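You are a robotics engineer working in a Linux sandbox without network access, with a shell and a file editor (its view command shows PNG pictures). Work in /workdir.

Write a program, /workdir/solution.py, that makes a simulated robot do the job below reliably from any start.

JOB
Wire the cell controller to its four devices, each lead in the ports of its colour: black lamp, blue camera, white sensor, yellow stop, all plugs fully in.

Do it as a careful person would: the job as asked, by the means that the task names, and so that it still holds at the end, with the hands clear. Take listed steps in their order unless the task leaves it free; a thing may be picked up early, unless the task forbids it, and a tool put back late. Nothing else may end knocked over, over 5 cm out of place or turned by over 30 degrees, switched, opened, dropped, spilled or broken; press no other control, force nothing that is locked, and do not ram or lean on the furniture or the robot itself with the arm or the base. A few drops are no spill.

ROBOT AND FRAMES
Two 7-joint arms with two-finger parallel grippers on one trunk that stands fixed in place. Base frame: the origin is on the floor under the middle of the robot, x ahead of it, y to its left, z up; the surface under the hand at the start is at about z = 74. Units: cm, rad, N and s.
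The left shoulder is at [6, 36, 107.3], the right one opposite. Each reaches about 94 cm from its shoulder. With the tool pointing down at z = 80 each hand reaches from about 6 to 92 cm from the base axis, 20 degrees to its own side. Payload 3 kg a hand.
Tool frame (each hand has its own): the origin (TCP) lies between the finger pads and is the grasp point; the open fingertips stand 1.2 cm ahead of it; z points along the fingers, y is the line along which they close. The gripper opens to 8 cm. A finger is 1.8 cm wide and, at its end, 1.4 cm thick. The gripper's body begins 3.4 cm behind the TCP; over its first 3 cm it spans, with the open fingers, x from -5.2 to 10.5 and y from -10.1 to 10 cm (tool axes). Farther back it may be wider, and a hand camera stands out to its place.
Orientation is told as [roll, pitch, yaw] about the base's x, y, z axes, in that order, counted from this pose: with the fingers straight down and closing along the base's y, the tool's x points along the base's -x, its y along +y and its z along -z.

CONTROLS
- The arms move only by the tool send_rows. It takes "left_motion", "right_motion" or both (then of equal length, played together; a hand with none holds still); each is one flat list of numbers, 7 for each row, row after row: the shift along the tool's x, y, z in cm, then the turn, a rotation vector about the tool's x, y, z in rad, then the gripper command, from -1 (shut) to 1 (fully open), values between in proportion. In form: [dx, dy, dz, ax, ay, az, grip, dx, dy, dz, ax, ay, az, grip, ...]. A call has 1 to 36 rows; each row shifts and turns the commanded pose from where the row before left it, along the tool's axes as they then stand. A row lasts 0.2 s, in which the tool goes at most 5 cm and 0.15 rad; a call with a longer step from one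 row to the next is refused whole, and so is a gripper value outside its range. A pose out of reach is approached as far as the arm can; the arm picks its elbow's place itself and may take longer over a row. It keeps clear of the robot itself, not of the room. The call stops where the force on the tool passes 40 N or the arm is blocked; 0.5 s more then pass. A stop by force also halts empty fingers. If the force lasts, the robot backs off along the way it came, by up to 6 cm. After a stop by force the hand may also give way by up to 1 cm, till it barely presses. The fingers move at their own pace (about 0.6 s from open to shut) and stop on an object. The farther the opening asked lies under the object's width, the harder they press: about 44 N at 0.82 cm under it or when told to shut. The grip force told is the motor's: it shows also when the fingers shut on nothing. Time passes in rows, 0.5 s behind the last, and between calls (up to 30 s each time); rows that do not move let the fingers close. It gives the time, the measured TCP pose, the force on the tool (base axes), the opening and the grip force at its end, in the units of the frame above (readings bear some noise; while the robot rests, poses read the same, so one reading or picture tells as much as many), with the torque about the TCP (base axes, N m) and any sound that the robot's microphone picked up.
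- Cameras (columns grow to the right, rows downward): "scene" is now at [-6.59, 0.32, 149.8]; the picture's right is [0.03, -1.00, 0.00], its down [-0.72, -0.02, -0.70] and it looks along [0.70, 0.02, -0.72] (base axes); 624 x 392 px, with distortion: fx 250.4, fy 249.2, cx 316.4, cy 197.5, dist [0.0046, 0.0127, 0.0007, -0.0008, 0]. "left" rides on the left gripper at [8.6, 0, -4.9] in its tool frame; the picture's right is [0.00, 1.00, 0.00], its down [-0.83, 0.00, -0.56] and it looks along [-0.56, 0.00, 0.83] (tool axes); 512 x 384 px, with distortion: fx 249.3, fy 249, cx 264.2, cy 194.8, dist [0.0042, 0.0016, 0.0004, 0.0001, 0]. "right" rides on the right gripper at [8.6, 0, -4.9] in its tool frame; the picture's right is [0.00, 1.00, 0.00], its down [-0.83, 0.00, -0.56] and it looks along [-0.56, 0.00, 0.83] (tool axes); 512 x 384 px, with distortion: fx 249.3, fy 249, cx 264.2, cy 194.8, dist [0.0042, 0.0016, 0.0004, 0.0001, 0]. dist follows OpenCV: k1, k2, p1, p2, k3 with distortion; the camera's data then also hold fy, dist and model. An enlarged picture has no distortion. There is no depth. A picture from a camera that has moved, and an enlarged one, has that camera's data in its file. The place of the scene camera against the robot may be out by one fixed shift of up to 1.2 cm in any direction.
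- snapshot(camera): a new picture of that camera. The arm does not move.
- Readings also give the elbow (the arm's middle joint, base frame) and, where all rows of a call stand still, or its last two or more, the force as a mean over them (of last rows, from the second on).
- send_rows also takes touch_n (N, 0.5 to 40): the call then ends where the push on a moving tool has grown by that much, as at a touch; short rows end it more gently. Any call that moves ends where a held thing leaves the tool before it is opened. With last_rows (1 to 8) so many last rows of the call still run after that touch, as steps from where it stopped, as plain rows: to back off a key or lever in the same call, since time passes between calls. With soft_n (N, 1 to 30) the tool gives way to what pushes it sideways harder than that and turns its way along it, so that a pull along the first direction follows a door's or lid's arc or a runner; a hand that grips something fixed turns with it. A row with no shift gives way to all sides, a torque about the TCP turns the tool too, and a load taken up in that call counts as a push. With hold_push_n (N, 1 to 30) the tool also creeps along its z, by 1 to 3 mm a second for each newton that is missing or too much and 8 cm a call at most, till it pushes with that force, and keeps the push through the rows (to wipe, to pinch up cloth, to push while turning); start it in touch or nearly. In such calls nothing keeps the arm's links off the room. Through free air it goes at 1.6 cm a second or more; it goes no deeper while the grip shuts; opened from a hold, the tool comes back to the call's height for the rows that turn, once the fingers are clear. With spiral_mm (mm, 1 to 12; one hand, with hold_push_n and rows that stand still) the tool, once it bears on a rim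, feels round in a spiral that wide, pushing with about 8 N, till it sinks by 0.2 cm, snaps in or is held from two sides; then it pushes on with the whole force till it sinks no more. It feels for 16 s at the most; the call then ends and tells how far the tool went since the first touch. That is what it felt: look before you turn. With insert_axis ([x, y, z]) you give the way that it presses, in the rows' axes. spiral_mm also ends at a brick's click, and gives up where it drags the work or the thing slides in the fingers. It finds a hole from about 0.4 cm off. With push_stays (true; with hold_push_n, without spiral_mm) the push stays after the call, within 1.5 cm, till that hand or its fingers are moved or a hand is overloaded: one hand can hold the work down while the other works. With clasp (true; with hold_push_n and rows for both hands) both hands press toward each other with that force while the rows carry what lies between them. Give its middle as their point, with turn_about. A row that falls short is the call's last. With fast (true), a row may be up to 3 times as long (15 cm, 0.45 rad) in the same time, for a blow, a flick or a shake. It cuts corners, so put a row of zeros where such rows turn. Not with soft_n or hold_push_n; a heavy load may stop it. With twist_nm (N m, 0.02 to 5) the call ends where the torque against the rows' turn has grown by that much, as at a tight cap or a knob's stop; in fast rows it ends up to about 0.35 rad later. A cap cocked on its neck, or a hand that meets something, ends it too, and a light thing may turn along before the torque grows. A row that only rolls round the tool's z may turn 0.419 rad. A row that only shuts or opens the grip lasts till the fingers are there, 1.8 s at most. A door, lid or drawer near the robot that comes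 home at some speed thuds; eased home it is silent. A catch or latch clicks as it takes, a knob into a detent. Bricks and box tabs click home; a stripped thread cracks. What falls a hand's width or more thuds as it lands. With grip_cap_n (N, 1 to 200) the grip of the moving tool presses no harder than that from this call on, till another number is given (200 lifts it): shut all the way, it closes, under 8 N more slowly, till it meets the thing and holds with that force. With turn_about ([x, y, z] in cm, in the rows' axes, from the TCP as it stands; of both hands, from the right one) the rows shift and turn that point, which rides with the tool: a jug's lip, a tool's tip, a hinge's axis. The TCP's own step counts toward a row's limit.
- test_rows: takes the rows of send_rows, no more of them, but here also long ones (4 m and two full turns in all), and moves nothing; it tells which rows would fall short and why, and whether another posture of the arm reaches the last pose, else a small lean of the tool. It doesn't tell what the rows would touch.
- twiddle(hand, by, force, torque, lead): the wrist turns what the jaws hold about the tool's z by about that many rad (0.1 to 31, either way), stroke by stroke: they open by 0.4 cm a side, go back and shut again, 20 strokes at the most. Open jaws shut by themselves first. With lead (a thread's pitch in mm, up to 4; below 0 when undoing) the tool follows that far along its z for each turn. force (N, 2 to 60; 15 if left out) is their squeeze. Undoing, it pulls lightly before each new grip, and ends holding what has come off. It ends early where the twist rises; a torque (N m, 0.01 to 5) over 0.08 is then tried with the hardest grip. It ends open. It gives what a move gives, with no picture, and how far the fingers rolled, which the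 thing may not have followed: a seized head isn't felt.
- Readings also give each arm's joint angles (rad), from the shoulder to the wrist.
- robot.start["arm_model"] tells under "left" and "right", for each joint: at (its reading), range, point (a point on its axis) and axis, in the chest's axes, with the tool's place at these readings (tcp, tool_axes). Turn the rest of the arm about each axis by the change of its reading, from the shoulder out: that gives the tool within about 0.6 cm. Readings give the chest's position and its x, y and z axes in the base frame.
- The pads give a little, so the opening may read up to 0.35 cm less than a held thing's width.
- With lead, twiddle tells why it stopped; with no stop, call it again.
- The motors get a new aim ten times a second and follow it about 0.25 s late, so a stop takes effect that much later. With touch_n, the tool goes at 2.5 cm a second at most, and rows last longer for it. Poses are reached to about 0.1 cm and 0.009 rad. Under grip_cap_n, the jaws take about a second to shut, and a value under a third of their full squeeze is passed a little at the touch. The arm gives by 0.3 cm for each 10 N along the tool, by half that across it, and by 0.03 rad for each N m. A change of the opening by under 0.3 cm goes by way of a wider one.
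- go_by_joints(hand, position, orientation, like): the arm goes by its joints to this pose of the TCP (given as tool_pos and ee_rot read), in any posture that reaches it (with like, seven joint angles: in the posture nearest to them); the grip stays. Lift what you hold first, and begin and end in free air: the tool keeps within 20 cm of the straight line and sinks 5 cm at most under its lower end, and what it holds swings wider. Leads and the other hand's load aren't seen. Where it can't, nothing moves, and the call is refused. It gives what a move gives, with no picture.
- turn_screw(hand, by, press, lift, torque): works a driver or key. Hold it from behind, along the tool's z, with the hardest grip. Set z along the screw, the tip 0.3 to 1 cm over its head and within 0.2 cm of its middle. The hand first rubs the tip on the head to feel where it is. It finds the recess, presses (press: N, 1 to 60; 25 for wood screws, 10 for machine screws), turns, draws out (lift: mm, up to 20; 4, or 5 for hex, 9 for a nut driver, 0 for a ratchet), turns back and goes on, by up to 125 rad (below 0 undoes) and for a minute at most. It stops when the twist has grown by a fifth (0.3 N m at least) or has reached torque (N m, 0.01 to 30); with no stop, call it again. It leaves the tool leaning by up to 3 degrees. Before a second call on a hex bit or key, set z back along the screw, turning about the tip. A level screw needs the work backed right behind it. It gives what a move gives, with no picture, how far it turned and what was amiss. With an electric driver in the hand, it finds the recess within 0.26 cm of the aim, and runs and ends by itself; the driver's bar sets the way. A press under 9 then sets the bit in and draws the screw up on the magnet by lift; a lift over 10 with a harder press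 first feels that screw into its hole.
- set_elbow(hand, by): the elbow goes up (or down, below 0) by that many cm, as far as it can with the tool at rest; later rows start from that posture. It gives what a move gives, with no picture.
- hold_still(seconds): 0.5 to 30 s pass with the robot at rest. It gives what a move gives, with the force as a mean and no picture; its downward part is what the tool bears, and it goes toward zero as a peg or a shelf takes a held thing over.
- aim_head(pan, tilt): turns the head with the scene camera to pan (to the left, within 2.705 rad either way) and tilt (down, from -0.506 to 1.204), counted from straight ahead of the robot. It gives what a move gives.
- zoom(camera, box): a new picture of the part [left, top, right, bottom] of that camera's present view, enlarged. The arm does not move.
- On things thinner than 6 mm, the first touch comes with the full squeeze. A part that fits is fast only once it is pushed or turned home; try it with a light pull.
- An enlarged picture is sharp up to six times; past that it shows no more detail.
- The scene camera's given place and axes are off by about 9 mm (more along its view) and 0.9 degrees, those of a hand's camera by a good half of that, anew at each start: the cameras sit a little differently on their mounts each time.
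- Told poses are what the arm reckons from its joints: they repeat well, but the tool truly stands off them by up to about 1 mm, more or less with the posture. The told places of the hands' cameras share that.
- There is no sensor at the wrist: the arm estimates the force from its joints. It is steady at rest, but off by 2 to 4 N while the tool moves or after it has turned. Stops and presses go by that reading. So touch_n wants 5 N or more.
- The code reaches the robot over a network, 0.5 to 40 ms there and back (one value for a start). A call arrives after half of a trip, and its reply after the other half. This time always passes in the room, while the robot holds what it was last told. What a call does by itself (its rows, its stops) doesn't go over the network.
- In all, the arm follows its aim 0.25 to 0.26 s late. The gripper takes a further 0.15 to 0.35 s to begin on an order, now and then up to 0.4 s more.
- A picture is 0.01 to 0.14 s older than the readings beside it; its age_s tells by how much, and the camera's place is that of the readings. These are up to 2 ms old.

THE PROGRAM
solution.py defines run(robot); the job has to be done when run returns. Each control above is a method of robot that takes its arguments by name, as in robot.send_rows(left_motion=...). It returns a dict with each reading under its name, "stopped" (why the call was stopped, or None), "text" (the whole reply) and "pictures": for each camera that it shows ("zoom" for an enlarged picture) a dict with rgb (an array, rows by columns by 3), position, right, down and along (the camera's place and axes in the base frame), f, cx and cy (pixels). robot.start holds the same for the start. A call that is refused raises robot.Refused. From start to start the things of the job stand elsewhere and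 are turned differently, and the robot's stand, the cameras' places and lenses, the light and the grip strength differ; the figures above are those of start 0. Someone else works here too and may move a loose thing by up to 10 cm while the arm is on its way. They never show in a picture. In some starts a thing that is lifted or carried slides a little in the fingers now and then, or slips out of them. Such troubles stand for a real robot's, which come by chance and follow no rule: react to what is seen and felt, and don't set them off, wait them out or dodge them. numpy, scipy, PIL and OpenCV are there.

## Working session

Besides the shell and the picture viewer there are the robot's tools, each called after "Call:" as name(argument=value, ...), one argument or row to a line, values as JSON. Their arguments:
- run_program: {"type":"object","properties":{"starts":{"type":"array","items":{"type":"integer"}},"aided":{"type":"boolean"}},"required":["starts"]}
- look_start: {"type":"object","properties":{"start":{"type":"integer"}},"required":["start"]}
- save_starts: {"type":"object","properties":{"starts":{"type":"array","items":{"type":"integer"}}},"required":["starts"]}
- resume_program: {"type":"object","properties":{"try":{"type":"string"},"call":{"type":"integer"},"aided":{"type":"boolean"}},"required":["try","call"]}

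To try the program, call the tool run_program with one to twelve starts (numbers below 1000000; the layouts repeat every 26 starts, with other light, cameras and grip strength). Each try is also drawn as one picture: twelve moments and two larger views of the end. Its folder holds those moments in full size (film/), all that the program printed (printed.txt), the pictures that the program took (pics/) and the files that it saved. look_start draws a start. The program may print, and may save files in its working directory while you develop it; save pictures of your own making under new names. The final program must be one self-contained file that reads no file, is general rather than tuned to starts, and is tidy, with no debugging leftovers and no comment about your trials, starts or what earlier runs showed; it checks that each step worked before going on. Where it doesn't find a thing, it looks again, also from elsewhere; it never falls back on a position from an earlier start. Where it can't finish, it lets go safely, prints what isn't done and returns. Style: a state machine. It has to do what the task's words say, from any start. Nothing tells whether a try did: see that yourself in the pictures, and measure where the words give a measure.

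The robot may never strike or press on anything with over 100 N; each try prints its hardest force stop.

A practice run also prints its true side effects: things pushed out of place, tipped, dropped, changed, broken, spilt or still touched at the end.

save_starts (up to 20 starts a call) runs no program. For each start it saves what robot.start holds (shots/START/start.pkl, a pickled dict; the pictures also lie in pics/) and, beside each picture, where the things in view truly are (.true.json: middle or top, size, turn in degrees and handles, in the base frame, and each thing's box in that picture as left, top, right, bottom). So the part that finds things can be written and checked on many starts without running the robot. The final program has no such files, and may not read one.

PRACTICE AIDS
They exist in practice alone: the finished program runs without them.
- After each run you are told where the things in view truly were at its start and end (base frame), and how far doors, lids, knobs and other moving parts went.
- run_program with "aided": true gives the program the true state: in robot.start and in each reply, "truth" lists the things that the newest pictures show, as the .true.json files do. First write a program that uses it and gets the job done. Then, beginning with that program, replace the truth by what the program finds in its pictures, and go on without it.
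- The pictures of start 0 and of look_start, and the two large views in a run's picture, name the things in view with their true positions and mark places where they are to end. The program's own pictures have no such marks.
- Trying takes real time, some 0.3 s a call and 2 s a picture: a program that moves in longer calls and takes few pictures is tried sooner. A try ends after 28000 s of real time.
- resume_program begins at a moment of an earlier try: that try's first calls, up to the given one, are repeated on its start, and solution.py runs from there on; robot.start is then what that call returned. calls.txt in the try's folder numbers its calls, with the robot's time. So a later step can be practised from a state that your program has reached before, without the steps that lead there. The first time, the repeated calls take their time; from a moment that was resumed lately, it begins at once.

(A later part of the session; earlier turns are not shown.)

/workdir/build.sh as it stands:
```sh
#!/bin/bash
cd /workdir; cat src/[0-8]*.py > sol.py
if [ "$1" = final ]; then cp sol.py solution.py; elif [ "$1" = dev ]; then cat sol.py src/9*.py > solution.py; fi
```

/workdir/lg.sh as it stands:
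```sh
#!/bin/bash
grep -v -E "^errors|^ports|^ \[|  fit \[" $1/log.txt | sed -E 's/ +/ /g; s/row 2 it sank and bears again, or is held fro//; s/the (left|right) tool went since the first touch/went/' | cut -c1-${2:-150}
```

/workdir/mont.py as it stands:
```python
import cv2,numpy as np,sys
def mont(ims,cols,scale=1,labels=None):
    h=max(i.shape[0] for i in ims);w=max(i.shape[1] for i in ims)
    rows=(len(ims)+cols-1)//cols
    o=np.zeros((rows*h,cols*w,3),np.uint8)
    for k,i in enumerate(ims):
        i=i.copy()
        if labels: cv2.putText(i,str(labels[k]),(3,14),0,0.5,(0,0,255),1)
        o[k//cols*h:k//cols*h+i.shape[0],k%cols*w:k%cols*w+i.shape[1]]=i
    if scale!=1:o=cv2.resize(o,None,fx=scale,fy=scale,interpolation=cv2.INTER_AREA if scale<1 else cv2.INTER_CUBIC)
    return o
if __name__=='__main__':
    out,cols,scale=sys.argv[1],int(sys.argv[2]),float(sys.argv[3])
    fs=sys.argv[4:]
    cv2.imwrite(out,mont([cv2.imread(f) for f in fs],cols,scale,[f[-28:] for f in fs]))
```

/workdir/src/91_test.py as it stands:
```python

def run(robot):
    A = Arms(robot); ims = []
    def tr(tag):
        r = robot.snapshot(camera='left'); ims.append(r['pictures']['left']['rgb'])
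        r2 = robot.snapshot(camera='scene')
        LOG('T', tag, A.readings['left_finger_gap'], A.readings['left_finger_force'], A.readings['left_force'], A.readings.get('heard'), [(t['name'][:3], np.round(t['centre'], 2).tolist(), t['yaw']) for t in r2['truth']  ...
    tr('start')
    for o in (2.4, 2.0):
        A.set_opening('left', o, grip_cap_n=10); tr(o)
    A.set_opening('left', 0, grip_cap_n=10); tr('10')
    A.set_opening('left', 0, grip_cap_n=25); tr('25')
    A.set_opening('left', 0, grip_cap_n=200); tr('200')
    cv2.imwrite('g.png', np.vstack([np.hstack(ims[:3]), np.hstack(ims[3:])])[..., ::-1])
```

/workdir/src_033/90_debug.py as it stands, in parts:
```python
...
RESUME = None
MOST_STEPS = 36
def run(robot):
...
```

View /workdir/v/a.png

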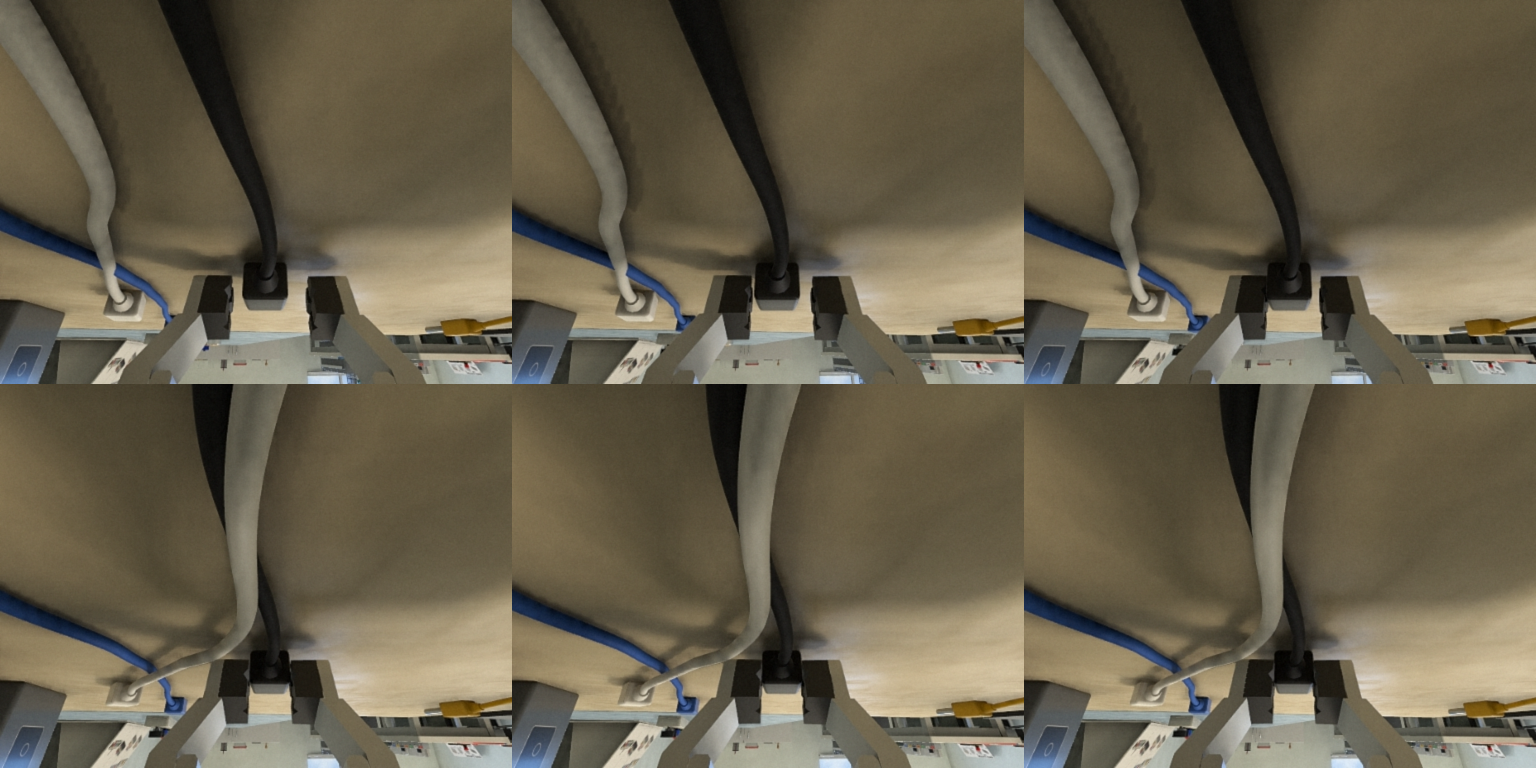

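```bash
cd /workdir && rm src/91_test.py && sed -i 's/^MOST_STEPS = 36/MOST_STEPS = 48/' src/90_debug.py && ./build.sh dev
```

```text
(no output)
```

Call:
run_program(
  starts=[228,254,280,306,332,358],
)

```text
start 228: the program ran to its end; ended at 617 s after 347 calls; force stops 1, the hardest at 40 N; side effects: none; picture: runs/035_start228/film.png
truly, at the start (base frame, cm): yellow lead middle [49.8, 5.8, 74.3]; yellow plug middle [48.0, 30.8, 74.7], turned 4.0 degrees; yellow plug middle [51.3, -19.1, 74.7], turned -176.0 degrees; blue lead middle [69.6, 10.7, 74.3]; blue plug middle [67.5, 34.7, 74.7], turned 5.0 degrees; blue plug middle [72.0, -13.4, 74.7], turned -175.0 degrees; black lead middle [68.4, -7.2, 74.3]; black plug middle [62.8, 16.1, 74.7], turned 13.0 degrees; black plug middle [73.8, -30.6, 74.7], turned -167.0 degrees; white lead middle [67.4, -1.0, 74.3]; white plug middle [69.6, 22.8, 74.7], turned -5.0 degrees; white plug middle [65.5, -24.9, 74.7], turned 175.0 degrees
truly, at the end (base frame, cm): yellow lead middle [64.4, -16.4, 76.6]; yellow plug middle [76.5, -3.0, 78.0], turned -90.0 degrees; yellow plug middle [76.5, -30.0, 78.0], turned -90.0 degrees; blue lead middle [63.4, 14.7, 75.7]; blue plug middle [75.6, 20.0, 78.0], turned -90.0 degrees; blue plug middle [75.6, 8.7, 78.0], turned -90.0 degrees; black lead middle [64.4, 16.6, 76.2]; black plug middle [75.4, 30.0, 78.0], turned -89.0 degrees; black plug middle [75.5, 3.0, 78.0], turned -90.0 degrees; white lead middle [63.0, -14.3, 76.2]; white plug middle [75.4, -8.6, 78.1], turned 90.0 degrees; white plug middle [75.5, -20.0, 78.0], turned 90.0 degrees; palm cover middle [57.0, -52.9, 74.4], turned -2.0 degrees; thumb nut middle [67.5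, -51.5, 74.7], turned 90.0 degrees; gripper palm middle [55.7, -65.0, 76.0], turned -87.0 degrees; thumb nut middle [73.7, -51.5, 74.7], turned 90.0 degrees
take_hold: the fingers did not shut on the black lead alone
All eight plugs are in.
steps 16 setbacks 1

start 254: the program ran to its end; ended at 693 s after 412 calls; force stops 0; side effects: none; picture: runs/035_start254/film.png
truly, at the start (base frame, cm): yellow lead middle [49.8, 5.8, 74.3]; yellow plug middle [48.0, 30.7, 74.7], turned 4.0 degrees; yellow plug middle [51.3, -19.1, 74.7], turned -176.0 degrees; blue lead middle [69.6, 10.7, 74.3]; blue plug middle [67.5, 34.7, 74.7], turned 5.0 degrees; blue plug middle [71.9, -13.4, 74.7], turned -175.0 degrees; black lead middle [68.4, -7.2, 74.3]; black plug middle [62.8, 16.1, 74.7], turned 13.0 degrees; black plug middle [73.8, -30.6, 74.7], turned -167.0 degrees; white lead middle [67.4, -1.0, 74.3]; white plug middle [69.6, 22.8, 74.7], turned -5.0 degrees; white plug middle [65.5, -24.9, 74.7], turned 175.0 degrees; palm cover middle [57.0, -52.9, 74.4], turned -2.0 degrees
truly, at the end (base frame, cm): yellow lead middle [64.4, -16.5, 76.9]; yellow plug middle [76.5, -3.0, 78.0], turned -91.0 degrees; yellow plug middle [76.5, -30.0, 78.0], turned -90.0 degrees; blue lead middle [63.4, 14.6, 75.7]; blue plug middle [75.6, 20.0, 78.0], turned -90.0 degrees; blue plug middle [75.6, 8.7, 78.0], turned -90.0 degrees; black lead middle [64.5, 16.5, 76.1]; black plug middle [75.5, 30.0, 78.0], turned -90.0 degrees; black plug middle [75.5, 3.0, 78.0], turned -90.0 degrees; white lead middle [63.1, -14.2, 76.5]; white plug middle [75.4, -20.0, 78.0], turned 90.0 degrees; white plug middle [75.4, -8.7, 78.0], turned 90.0 degrees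; palm cover middle [57.0, -52.9, 74.4], turned -2.0 degrees; thumb nut middle [67.5, -51.5, 74.7], turned 90.0 degrees; gripper palm middle [55.7, -65.0, 76.0], turned -87.0 degrees; thumb nut middle [73.7, -51.5, 74.7], turned 90.0 degrees
take_hold: stopped in row 3 (right hand): the force on the tool changed by as much as was asked; the
take_hold: stopped in row 3 (right hand): the force on the tool changed by as much as was asked; the
plug_in: stopped in row 7 (left hand): the held thing left the tool; the commanded pose is now the m
All eight plugs are in.
steps 21 setbacks 3

start 280: the program ran to its end; ended at 1044 s after 633 calls; force stops 0; side effects: none; picture: runs/035_start280/film.png
truly, at the start (base frame, cm): yellow lead middle [49.8, 5.8, 74.3]; yellow plug middle [48.0, 30.7, 74.7], turned 4.0 degrees; yellow plug middle [51.3, -19.1, 74.7], turned -176.0 degrees; blue lead middle [69.6, 10.7, 74.3]; blue plug middle [67.5, 34.7, 74.7], turned 5.0 degrees; blue plug middle [71.9, -13.4, 74.7], turned -175.0 degrees; black lead middle [68.4, -7.2, 74.3]; black plug middle [62.8, 16.1, 74.7], turned 13.0 degrees; black plug middle [73.8, -30.6, 74.7], turned -167.0 degrees; white lead middle [67.4, -1.0, 74.3]; white plug middle [69.6, 22.8, 74.7], turned -5.0 degrees; white plug middle [65.5, -24.9, 74.7], turned 175.0 degrees
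truly, at the end (base frame, cm): yellow lead middle [64.6, -16.4, 76.3]; yellow plug middle [76.5, -3.0, 78.0], turned -90.0 degrees; yellow plug middle [76.5, -30.0, 78.0], turned -91.0 degrees; blue lead middle [63.4, 14.6, 75.7]; blue plug middle [75.6, 20.0, 78.0], turned -90.0 degrees; blue plug middle [75.7, 8.7, 78.0], turned -90.0 degrees; black lead middle [64.5, 16.5, 76.2]; black plug middle [75.5, 30.0, 78.0], turned -90.0 degrees; black plug middle [75.5, 3.0, 78.0], turned -90.0 degrees; white lead middle [64.5, -10.6, 76.7]; white plug middle [75.4, -8.7, 78.0], turned 90.0 degrees; white plug middle [75.4, -20.0, 78.0], turned 90.0 degrees; palm cover middle [57.0, -52.9, 74.4], turned -2.0 degrees; thumb nut middle [67.5, -51.5, 74.7], turned 90.0 degrees; gripper palm middle [55.7, -65.0, 76.0], turned -87.0 degrees; thumb nut middle [73.7, -51.5, 74.7], turned 90.0 degrees
carry: an arm fell short of its aim
take_hold: stopped in row 3 (right hand): the force on the tool changed by as much as was asked; the
take_hold: stopped in row 3 (right hand): the force on the tool changed by as much as was asked; the
take_hold: stopped in row 3 (right hand): the force on the tool changed by as much as was asked; the
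take_hold: stopped in row 3 (right hand): the force on the tool changed by as much as was asked; the
take_hold: the fingers did not shut on the white lead alone
take_hold: the fingers did not shut on the white lead alone
take_hold: an arm fell short of its aim
let_go: an arm fell short of its aim
let_go: an arm fell short of its aim
let_go: an arm fell short of its aim
let_go: an arm fell short of its aim
let_go: an arm fell short of its aim
take_hold: an arm fell short of its aim
let_go: an arm fell short of its aim
let_go: an arm fell short of its aim
let_go: an arm fell short of its aim
let_go: an arm fell short of its aim
let_go: an arm fell short of its aim
let_go: an arm fell short of its aim
take_hold: the fingers did not shut on the white lead alone
take_hold: the fingers did not shut on the white lead alone
All eight plugs are in.
steps 34 setbacks 22

start 306: the program ran to its end; ended at 648 s after 383 calls; force stops 1, the hardest at 40 N; side effects: none; picture: runs/035_start306/film.png
truly, at the start (base frame, cm): yellow lead middle [49.8, 5.8, 74.3]; yellow plug middle [48.0, 30.8, 74.7], turned 4.0 degrees; yellow plug middle [51.3, -19.1, 74.7], turned -176.0 degrees; blue lead middle [69.6, 10.7, 74.3]; blue plug middle [67.5, 34.7, 74.7], turned 5.0 degrees; blue plug middle [72.0, -13.4, 74.7], turned -175.0 degrees; black lead middle [68.4, -7.2, 74.3]; black plug middle [62.8, 16.1, 74.7], turned 13.0 degrees; black plug middle [73.8, -30.6, 74.7], turned -167.0 degrees; white lead middle [67.4, -1.0, 74.3]; white plug middle [69.6, 22.8, 74.7], turned -5.0 degrees; white plug middle [65.5, -24.9, 74.7], turned 175.0 degrees
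truly, at the end (base frame, cm): yellow lead middle [64.4, -16.6, 77.0]; yellow plug middle [76.5, -3.0, 78.0], turned -90.0 degrees; yellow plug middle [76.5, -29.9, 78.0], turned -91.0 degrees; blue lead middle [63.4, 14.6, 75.7]; blue plug middle [75.6, 20.1, 78.0], turned -90.0 degrees; blue plug middle [75.6, 8.7, 78.0], turned -90.0 degrees; black lead middle [64.5, 16.6, 76.1]; black plug middle [75.5, 30.1, 78.0], turned -91.0 degrees; black plug middle [75.5, 3.0, 78.0], turned -90.0 degrees; white lead middle [63.1, -14.3, 76.5]; white plug middle [75.5, -20.0, 78.0], turned 90.0 degrees; white plug middle [75.4, -8.6, 78.0], turned 89.0 degrees; palm cover middle [57.0, -52.9, 74.4], turned -2.0 degrees; thumb nut middle [67.5, -51.5, 74.7], turned 90.0 degrees; gripper palm middle [55.7, -65.0, 76.0], turned -87.0 degrees; thumb nut middle [73.7, -51.5, 74.7], turned 90.0 degrees
All eight plugs are in.
steps 18 setbacks 0

start 332: the program ran to its end; ended at 861 s after 493 calls; force stops 0; side effects: none; picture: runs/035_start332/film.png
truly, at the start (base frame, cm): yellow lead middle [49.8, 5.8, 74.3]; yellow plug middle [48.0, 30.8, 74.7], turned 4.0 degrees; yellow plug middle [51.3, -19.1, 74.7], turned -176.0 degrees; blue lead middle [69.6, 10.7, 74.3]; blue plug middle [67.5, 34.7, 74.7], turned 5.0 degrees; blue plug middle [72.0, -13.4, 74.7], turned -175.0 degrees; black lead middle [68.4, -7.2, 74.3]; black plug middle [62.8, 16.1, 74.7], turned 13.0 degrees; black plug middle [73.8, -30.6, 74.7], turned -167.0 degrees; white lead middle [67.4, -1.0, 74.3]; white plug middle [69.6, 22.8, 74.7], turned -5.0 degrees; white plug middle [65.5, -24.9, 74.7], turned 175.0 degrees
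truly, at the end (base frame, cm): yellow lead middle [64.4, -16.5, 76.6]; yellow plug middle [76.5, -3.0, 78.0], turned -90.0 degrees; yellow plug middle [76.5, -30.0, 78.0], turned -90.0 degrees; blue lead middle [63.3, 14.8, 75.8]; blue plug middle [75.6, 20.0, 78.0], turned -90.0 degrees; blue plug middle [75.6, 8.7, 78.0], turned -90.0 degrees; black lead middle [64.6, 16.4, 75.8]; black plug middle [75.4, 30.0, 78.0], turned -90.0 degrees; black plug middle [75.5, 3.0, 78.0], turned -90.0 degrees; white lead middle [62.9, -14.4, 76.0]; white plug middle [75.5, -20.0, 78.0], turned -90.0 degrees; white plug middle [75.4, -8.7, 78.0], turned -90.0 degrees; palm cover middle [57.0, -52.9, 74.4], turned -2.0 degrees; thumb nut middle [67.5, -51.5, 74.7], turned 90.0 degrees; gripper palm middle [55.7, -65.0, 76.0], turned -87.0 degrees; thumb nut middle [73.7, -51.5, 74.7], turned 90.0 degrees
take_hold: stopped in row 3 (right hand): the force on the tool changed by as much as was asked; the
take_hold: stopped in row 3 (right hand): the force on the tool changed by as much as was asked; the
rake: an arm fell short of its aim
rake: an arm fell short of its aim
take_hold: stopped in row 3 (right hand): the force on the tool changed by as much as was asked; the
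take_hold: stopped in row 3 (right hand): the force on the tool changed by as much as was asked; the
survey: it found no way there; nothing moved
All eight plugs are in.
steps 26 setbacks 7

start 358: the program ran to its end; ended at 738 s after 426 calls; force stops 0; side effects: none; picture: runs/035_start358/film.png
truly, at the start (base frame, cm): yellow lead middle [49.8, 5.8, 74.3]; yellow plug middle [48.0, 30.7, 74.7], turned 4.0 degrees; yellow plug middle [51.3, -19.1, 74.7], turned -176.0 degrees; blue lead middle [69.6, 10.7, 74.3]; blue plug middle [67.5, 34.7, 74.7], turned 5.0 degrees; blue plug middle [71.9, -13.4, 74.7], turned -175.0 degrees; black lead middle [68.4, -7.2, 74.3]; black plug middle [62.8, 16.1, 74.7], turned 13.0 degrees; black plug middle [73.8, -30.6, 74.7], turned -167.0 degrees; white lead middle [67.4, -1.0, 74.3]; white plug middle [69.6, 22.8, 74.7], turned -5.0 degrees; white plug middle [65.5, -24.9, 74.7], turned 175.0 degrees
truly, at the end (base frame, cm): yellow lead middle [64.5, -16.1, 76.3]; yellow plug middle [76.5, -3.0, 78.0], turned -90.0 degrees; yellow plug middle [76.5, -30.0, 78.0], turned -90.0 degrees; blue lead middle [63.8, 13.8, 75.8]; blue plug middle [75.6, 20.0, 78.0], turned -90.0 degrees; blue plug middle [75.6, 8.7, 78.0], turned -89.0 degrees; black lead middle [64.5, 16.6, 76.0]; black plug middle [75.5, 30.0, 78.0], turned -90.0 degrees; black plug middle [75.5, 3.0, 78.0], turned -89.0 degrees; white lead middle [63.5, -13.1, 76.4]; white plug middle [75.4, -8.7, 78.0], turned 90.0 degrees; white plug middle [75.4, -20.0, 78.0], turned 90.0 degrees; palm cover middle [57.0, -52.9, 74.4], turned -2.0 degrees; thumb nut middle [67.5, -51.5, 74.7], turned 90.0 degrees; gripper palm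 middle [55.7, -65.0, 76.0], turned -87.0 degrees; thumb nut middle [73.7, -51.5, 74.7], turned 90.0 degrees
All eight plugs are in.
steps 20 setbacks 0
```

```bash
cd /workdir; ./lg.sh runs/035_start280 150 | sed -n '3,200p' | grep -v -E "no reach|^!! let_go" | awk '!/miss/ || ++n%2==0' | sed 's/changed by as much as was asked//; s/stopped in row.*tool//' | head -62; python3 mont.py v/a.png 5 0.56 $(ls runs/035_start280/map*.png | sed -n 3,32p)
```

```text
#56 t=77 carry^ black left d=0.0 [63. 16.1 1.72] -> [45.44 36.4 1.5 ] K<W B<W W<K 
#73 t=114 carry black right d=0.0 [48.2 -8.5 -0.88] -> [ 45.46 -15.2 -1.5 ] W<K 
#90 t=142 carry^ white right d=4.0 [ 49.61 -13.23 4.23] -> [ 51.73 -32.91 -1.5 ] W<K 
 #99 miss [ 1.86 -0.23 -0.21 0.05 -0. -0. ] [-1.943, -0.867, 2.143, 2.321, 1.276, 0.737, 0.675] []
!! carry: an arm fell short of its aim
 #102 miss [ 0.13 -0.63 0.05 -0.22 -0.01 0.02] [-2.361, -0.29, 2.857, 2.429, 0.148, 0.436, -3.644] []
 #109 miss [ -0.34 27.34 -17.95 -2.52 0.18 0. ] [-1.248, -1.628, 1.567, 2.34, 1.592, 1.62, 2.073] []
#113 t=204 carry black right d=0.0 [58.4 -3.9 -0.2] -> [ 45.46 -16.1 -1.5 ] B<W 
#130 t=234 carry white right d=0.0 [ 46.81 -18.1 -2.29] -> [ 51.96 -19.2 -1.5 ] B<W 
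 #135 row 3 ; the co {} [46.74, -17.5, 76.45] [1.1, 1.3, 1.0]
!! take_hold:  ; the commanded pose now lies on the row's line, as 
#142 t=252 carry white right d=0.0 [ 46.81 -18.1 -2.29] -> [ 51.96 -19.2 -1.5 ] B<W 
 #147 row 3 ; the co {} [46.72, -17.59, 76.34] [1.9, -0.5, 0.9]
!! take_hold:  ; the commanded pose now lies on the row's line, as 
#154 t=270 carry black right d=0.0 [ 43.21 -16.9 -1.64] -> [ 45.46 -17.9 -1.5 ] B<W 
 #159 row 3 ; the co {} [43.05, -16.02, 76.27] [0.9, 0.6, -0.1]
!! take_hold:  ; the commanded pose now lies on the row's line, as 
#166 t=286 carry black right d=0.0 [ 43.21 -16.9 -1.64] -> [ 45.46 -17.9 -1.5 ] B<W 
 #171 row 3 ; the co {} [43.04, -16.12, 76.33] [-0.8, -0.4, 2.4]
!! take_hold:  ; the commanded pose now lies on the row's line, as 
#178 t=302 carry black right d=4.0 [ 43.45 -12.92 -1.69] -> [ 45.22 -14.61 -1.5 ] B<W 
#193 t=326 carry white right d=4.0 [ 49.82 -15.5 -2.33] -> [ 51.72 -15.91 -1.5 ] B<W 
#208 t=351 carry white right d=0.0 [ 49.21 -21.1 -2.01] -> [ 51.96 -20.4 -1.5 ] B<W 
 gap 1.93 z 75.68
!! take_hold: the fingers did not shut on the white lead alone
#223 t=374 carry white right d=0.0 [ 49.41 -21.3 -1.92] -> [ 51.96 -20.6 -1.5 ] B<W 
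 gap 1.96 z 75.67
!! take_hold: the fingers did not shut on the white lead alone
#238 t=397 carry white right d=4.0 [ 50.57 -17.51 -1.93] -> [ 51.72 -17.31 -1.5 ] B<W 
#253 t=420 rake white left d=4.0 [71.34 2. 0. ] -> [61. 1.99 0. ] B<W 
#261 t=434 carry white right d=4.0 [ 51.19 -19.74 -2.11] -> [ 51.72 -19.31 -1.5 ] B<W 
#278 t=462 carry white left d=0.0 shallow [59.8 6.7 2.03] -> [51.95 23.1 1.5 ] B<W 
 #284 miss [ 0.11 0.66 3.33 -0.05 0. 0. ] [1.487, 1.733, -1.534, 1.504, 1.368, 1.737, 2.072] []
!! take_hold: an arm fell short of its aim
 #287 miss [-0.87 1.12 -2.82 -0.01 0. 0. ] [1.454, 1.723, -1.632, 1.442, 1.368, 1.829, 2.075] []
 #290 miss [-1.28 1.77 -4.59 -0.01 -0. 0.01] [1.421, 1.723, -1.702, 1.386, 1.381, 1.902, 2.073] []
 #293 miss [-1.42 2.01 -5.04 -0.01 -0. 0. ] [1.396, 1.721, -1.759, 1.342, 1.395, 1.955, 2.073] []
 #296 miss [-1.51 2.05 -5.47 -0.01 0. -0. ] [1.372, 1.719, -1.812, 1.302, 1.414, 1.998, 2.077] []
 #299 miss [-1.59 2.47 -6.25 -0.01 -0. 0. ] [1.358, 1.726, -1.848, 1.279, 1.433, 2.028, 2.072] []
#304 t=499 carry white left d=0.0 shallow [59.8 6.7 2.03] -> [51.95 23.1 1.5 ] B<W 
 #310 miss [ 0.15 0.52 3.04 -0.04 0.01 0. ] [1.489, 1.733, -1.527, 1.51, 1.374, 1.728, 2.072] []
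!! take_hold: an arm fell short of its aim
 #313 miss [-0.85 1.08 -2.68 -0.01 0. 0. ] [1.456, 1.723, -1.628, 1.445, 1.37, 1.826, 2.075] []
 #316 miss [-1.17 1.72 -4.54 -0.01 -0. 0. ] [1.426, 1.723, -1.7, 1.391, 1.382, 1.89, 2.072] []
 #319 miss [-1.42 2.15 -5.42 -0.01 -0. 0.01] [1.401, 1.721, -1.749, 1.353, 1.396, 1.941, 2.068] []
 #322 miss [-1.46 2.2 -5.88 -0.01 -0. -0. ] [1.382, 1.721, -1.789, 1.321, 1.408, 1.974, 2.068] []
 #325 miss [-1.55 2.32 -6.17 0. 0. 0. ] [1.365, 1.721, -1.824, 1.292, 1.422, 2.005, 2.075] []
 #328 miss [-1.55 2.42 -6.3 -0.01 -0.01 -0. ] [1.347, 1.723, -1.857, 1.262, 1.433, 2.033, 2.075] []
#333 t=538 rake white right d=23.0 [ 69.76 -13.61 0. ] -> [ 61.01 -13.62 0. ] B<W 
#341 t=550 carry white right d=0.0 [ 48.41 -28.3 -1.01] -> [ 51.96 -27.6 -1.5 ] B<W 
 gap 2.04 z 75.74
!! take_hold: the fingers did not shut on the white lead alone
#355 t=566 carry white right d=0.0 [ 48.41 -28.3 -1.03] -> [ 51.96 -27.6 -1.5 ] B<W 
 gap 2.07 z 75.74
!! take_hold: the fingers did not shut on the white lead alone
#369 t=583 carry white right d=4.0 [ 46.41 -25.17 -1.07] -> [ 51.73 -24.51 -1.5 ] B<W 
#383 t=603 rake white right d=23.0 [ 68.37 -12.55 0. ] -> [ 61.01 -12.55 0. ] B<W 
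#391 t=615 carry white left d=0.0 shallow [59.8 9.7 1.71] -> [51.95 18.9 1.5 ] B<W 
#410 t=648 carry blue right d=4.5 [67.24 -7.13 -0.8 ] -> [ 58.19 -15.41 -1.5 ] 
#424 t=668 plug_in blue left d=0.0 [66.19 27.5 1.31] -> [74.8 20.09 0. ] 
#441 t=695 plug_in blue left d=0.0 [ 58.41 -18.3 -1.56] -> [74.8 8.79 0. ] 
#459 t=726 plug_in white right d=0.0 [ 52.01 -26.5 -0.99] -> [ 74.81 -19.88 0. ] 
```

View /workdir/v/a.png

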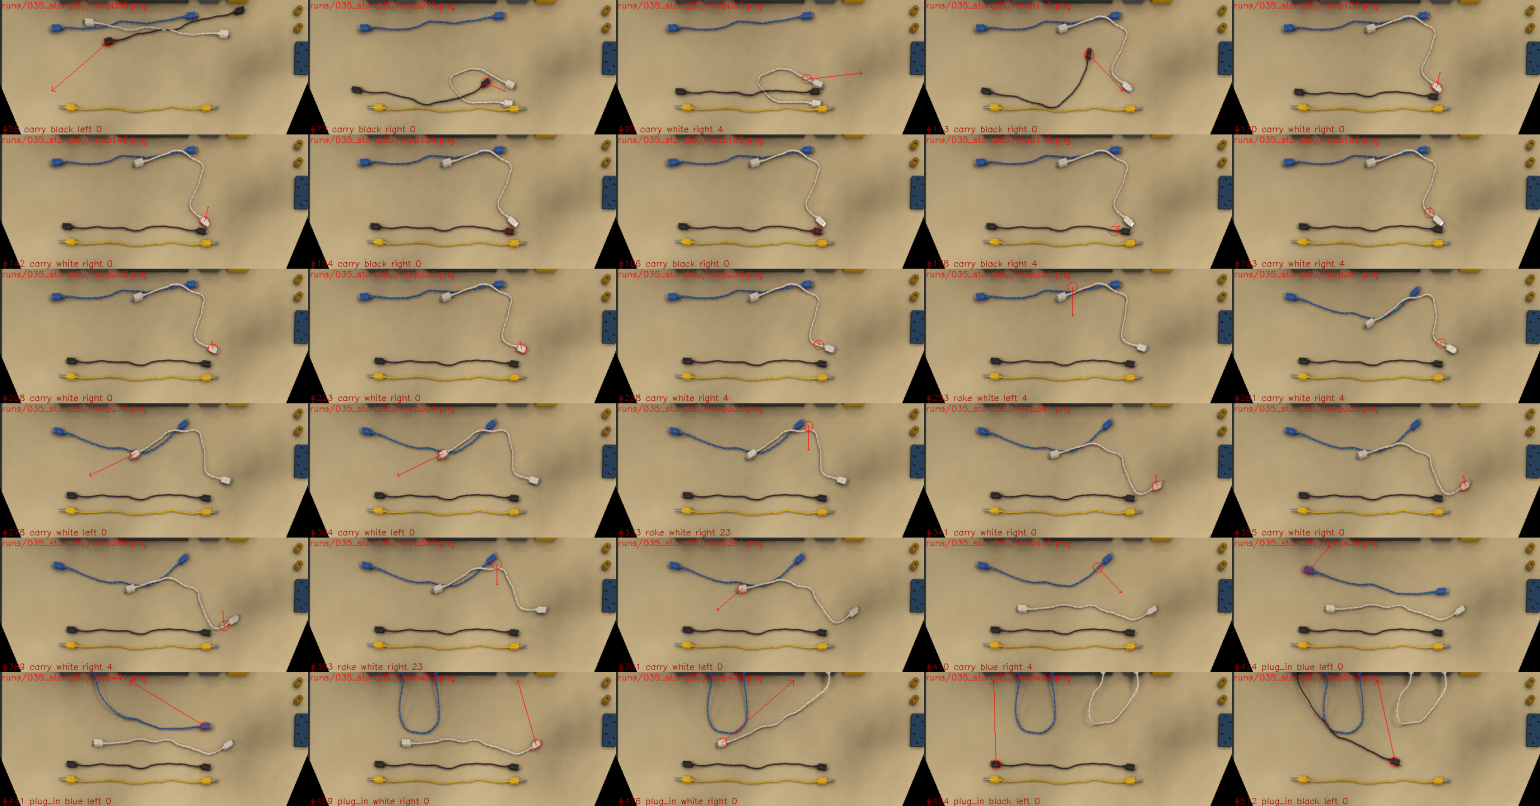

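```bash
cd /workdir && ./lg.sh runs/035_start332 140 | sed -n '3,200p' | grep -v -E "no reach|^!! let_go|^!! take_hold: stopped" | awk '!/miss/ || ++n%2==0' | sed 's/changed by as much as was asked//; s/stopped in row.*tool//' | head -36; python3 mont.py v/a.png 5 0.56 $(ls runs/035_start332/map*.png | sed -n 4,18p); ./lg.sh runs/035_start228 | grep -B1 -A2 "40 N\|passed"; ./lg.sh runs/035_start306 | grep -B1 -A2 "40 N\|passed"
```

```text
#56 t=76 carry^ black left d=0.0 [62.94 16.09 1.71] -> [45.32 36.33 1.5 ] K<W B<W W<K 
#73 t=115 carry black left d=0.0 [45.26 37.03 1.45] -> [51.83 33.36 1.5 ] W<K Y<W 
#89 t=138 carry black right d=0.0 shallow [ 40.03 -10.19 -1.57] -> [ 52. -15.25 -1.5 ] W<K Y<W 
#106 t=163 carry white right d=0.0 shallow [ 39.86 -19.99 -1.5 ] -> [ 45.57 -36.27 -1.5 ] Y<W 
 #111 row 3 ; the co {} [39.75, -19.28, 76.85] [-0.6, 1.4, 2.1]
#117 t=177 carry white right d=0.0 shallow [ 39.86 -19.99 -1.5 ] -> [ 45.57 -36.27 -1.5 ] Y<W 
 #122 row 3 ; the co {} [39.69, -19.26, 76.86] [-1.8, 1.6, 1.5]
#128 t=191 rake white right d=4.0 [ 41.25 -16. 0. ] -> [ 37.25 -16.01 0. ] Y<W 
 #131 miss [-0.55 0.07 1.54 0. -0.01 -0. ] [-1.578, -0.705, 2.328, 2.845, -0.073, -0.578, 1.033] []
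!! rake: an arm fell short of its aim
#138 t=206 rake white right d=4.0 [ 41.25 -16. 0. ] -> [ 37.25 -16.01 0. ] Y<W 
 #142 miss [ 0.12 -0.01 2.31 -0. -0. -0.01] [-1.623, -0.724, 2.363, 2.817, -0.068, -0.574, 1.021] []
!! rake: an arm fell short of its aim
#149 t=222 rake blue left d=4.0 [69.46 30.54 0. ] -> [60.89 30.51 0. ] Y<W 
#157 t=233 carry blue left d=0.0 [59.67 34.28 1.73] -> [45.33 33.33 1.5 ] Y<W 
#174 t=262 carry blue right d=4.0 [66.28 -2.78 -0.78] -> [ 45.25 -11.98 -1.5 ] K<B Y<W 
#190 t=286 carry^ white left d=0.0 shallow [ 47.06 -19.16 -1.8 ] -> [58.32 36.38 1.5 ] W<B Y<W 
#208 t=323 carry blue right d=0.0 shallow [ 50.45 -15.95 -1.5 ] -> [ 45.51 -17.57 -1.5 ] 
 #213 row 3 ; the co {} [50.45, -15.51, 76.83] [0.1, 1.2, 0.8]
#220 t=340 carry blue right d=0.0 shallow [ 50.45 -15.95 -1.5 ] -> [ 45.51 -17.57 -1.5 ] 
 #225 row 3 ; the co {} [50.49, -15.51, 76.81] [-1.3, 0.2, 4.7]
#232 t=357 carry blue right d=12.5 [48.89 -3.58 -1.38] -> [44.63 -5.8 -1.5 ] 
#248 t=379 carry white right d=4.0 [56.03 -2.51 3.95] -> [ 58.25 -11.93 4.79] K<W 
#264 t=414 plug_in white right d=0.0 [ 59.05 -16.72 -1.37] -> [ 74.86 -19.85 0. ] 
#281 t=442 plug_in white right d=0.0 [59.52 20.28 1.56] -> [74.82 -8.55 0. ] 
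#299 t=474 carry black right d=4.0 [ 52.04 -11.98 -1.56] -> [ 51.26 -13.86 -1.5 ] 
#314 t=496 plug_in black left d=0.0 [51.69 29.65 1.43] -> [74.69 30.12 0. ] 
#332 t=542 plug_in black left d=0.0 [51.42 -6.55 -1.7 ] -> [74.78 3.13 0. ] 
#350 t=574 plug_in blue left d=0.0 [45.29 29.43 1.57] -> [74.72 20.13 0. ] 
#368 t=608 plug_in blue left d=0.0 [ 46.64 -13.56 -1.92] -> [74.76 8.83 0. ] 
 #379  {'went': [0.62, 0.07, 0.17]} [74.3, 8.86, 79.07] [-2.0, -0.9, -0.7]
 feel_in NO SNAP [-0.46 0.03 0.15] 1.6 [-2.0, -0.9, -0.7] 6s
 push_in NO SNAP [-0.22 -0.06 0.15] 1.6 [-0.2, 1.3, 0.2] 2s
 feel_in SNAP [ 1.1 -0.05 0.83] 1.6 [-2.2, 2.7, 1.8] 7s
#388 t=650 plug_in yellow right d=0.0 [ 37.46 -18. -1.7 ] -> [ 74.9 -29.89 0. ] 
#406 t=683 plug_in yellow right d=0.0 [43.59 2.02 1.97] -> [74.8 -2.85 0. ] 
#56 t=78 carry^ black left d=0.0 [63.13 16.13 1.71] -> [45.34 36.4 1.5 ] K<W B<W W<K 
 #62 row 1 passed its limit at 40 N (the readings {} [62.8, 15.28, 75.78] [-1.0, 2.3, -1.6]
 #63 row 1 the held thing left the tool; the comma {} [62.82, 15.29, 75.83] [0.7, 2.4, 0.1]
 gap 0.32 z 75.83
#56 t=76 carry^ black left d=0.0 [62.97 16.08 1.71] -> [45.42 36.39 1.5 ] K<W B<W W<K 
 #62 row 1 passed its limit at 40 N (the readings {} [62.93, 15.37, 75.83] [-0.4, -0.9, 1.0]
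#73 t=113 carry black right d=0.0 shallow [41.16 -5.31 -0.91] -> [ 45.41 -15.22 -1.5 ] W<K Y<KW 
 no reach left hand: row 9 (row 9: the arm is stretched; short by 1.2 cm and 0.175 rad; another posture of the arm reaches 
```

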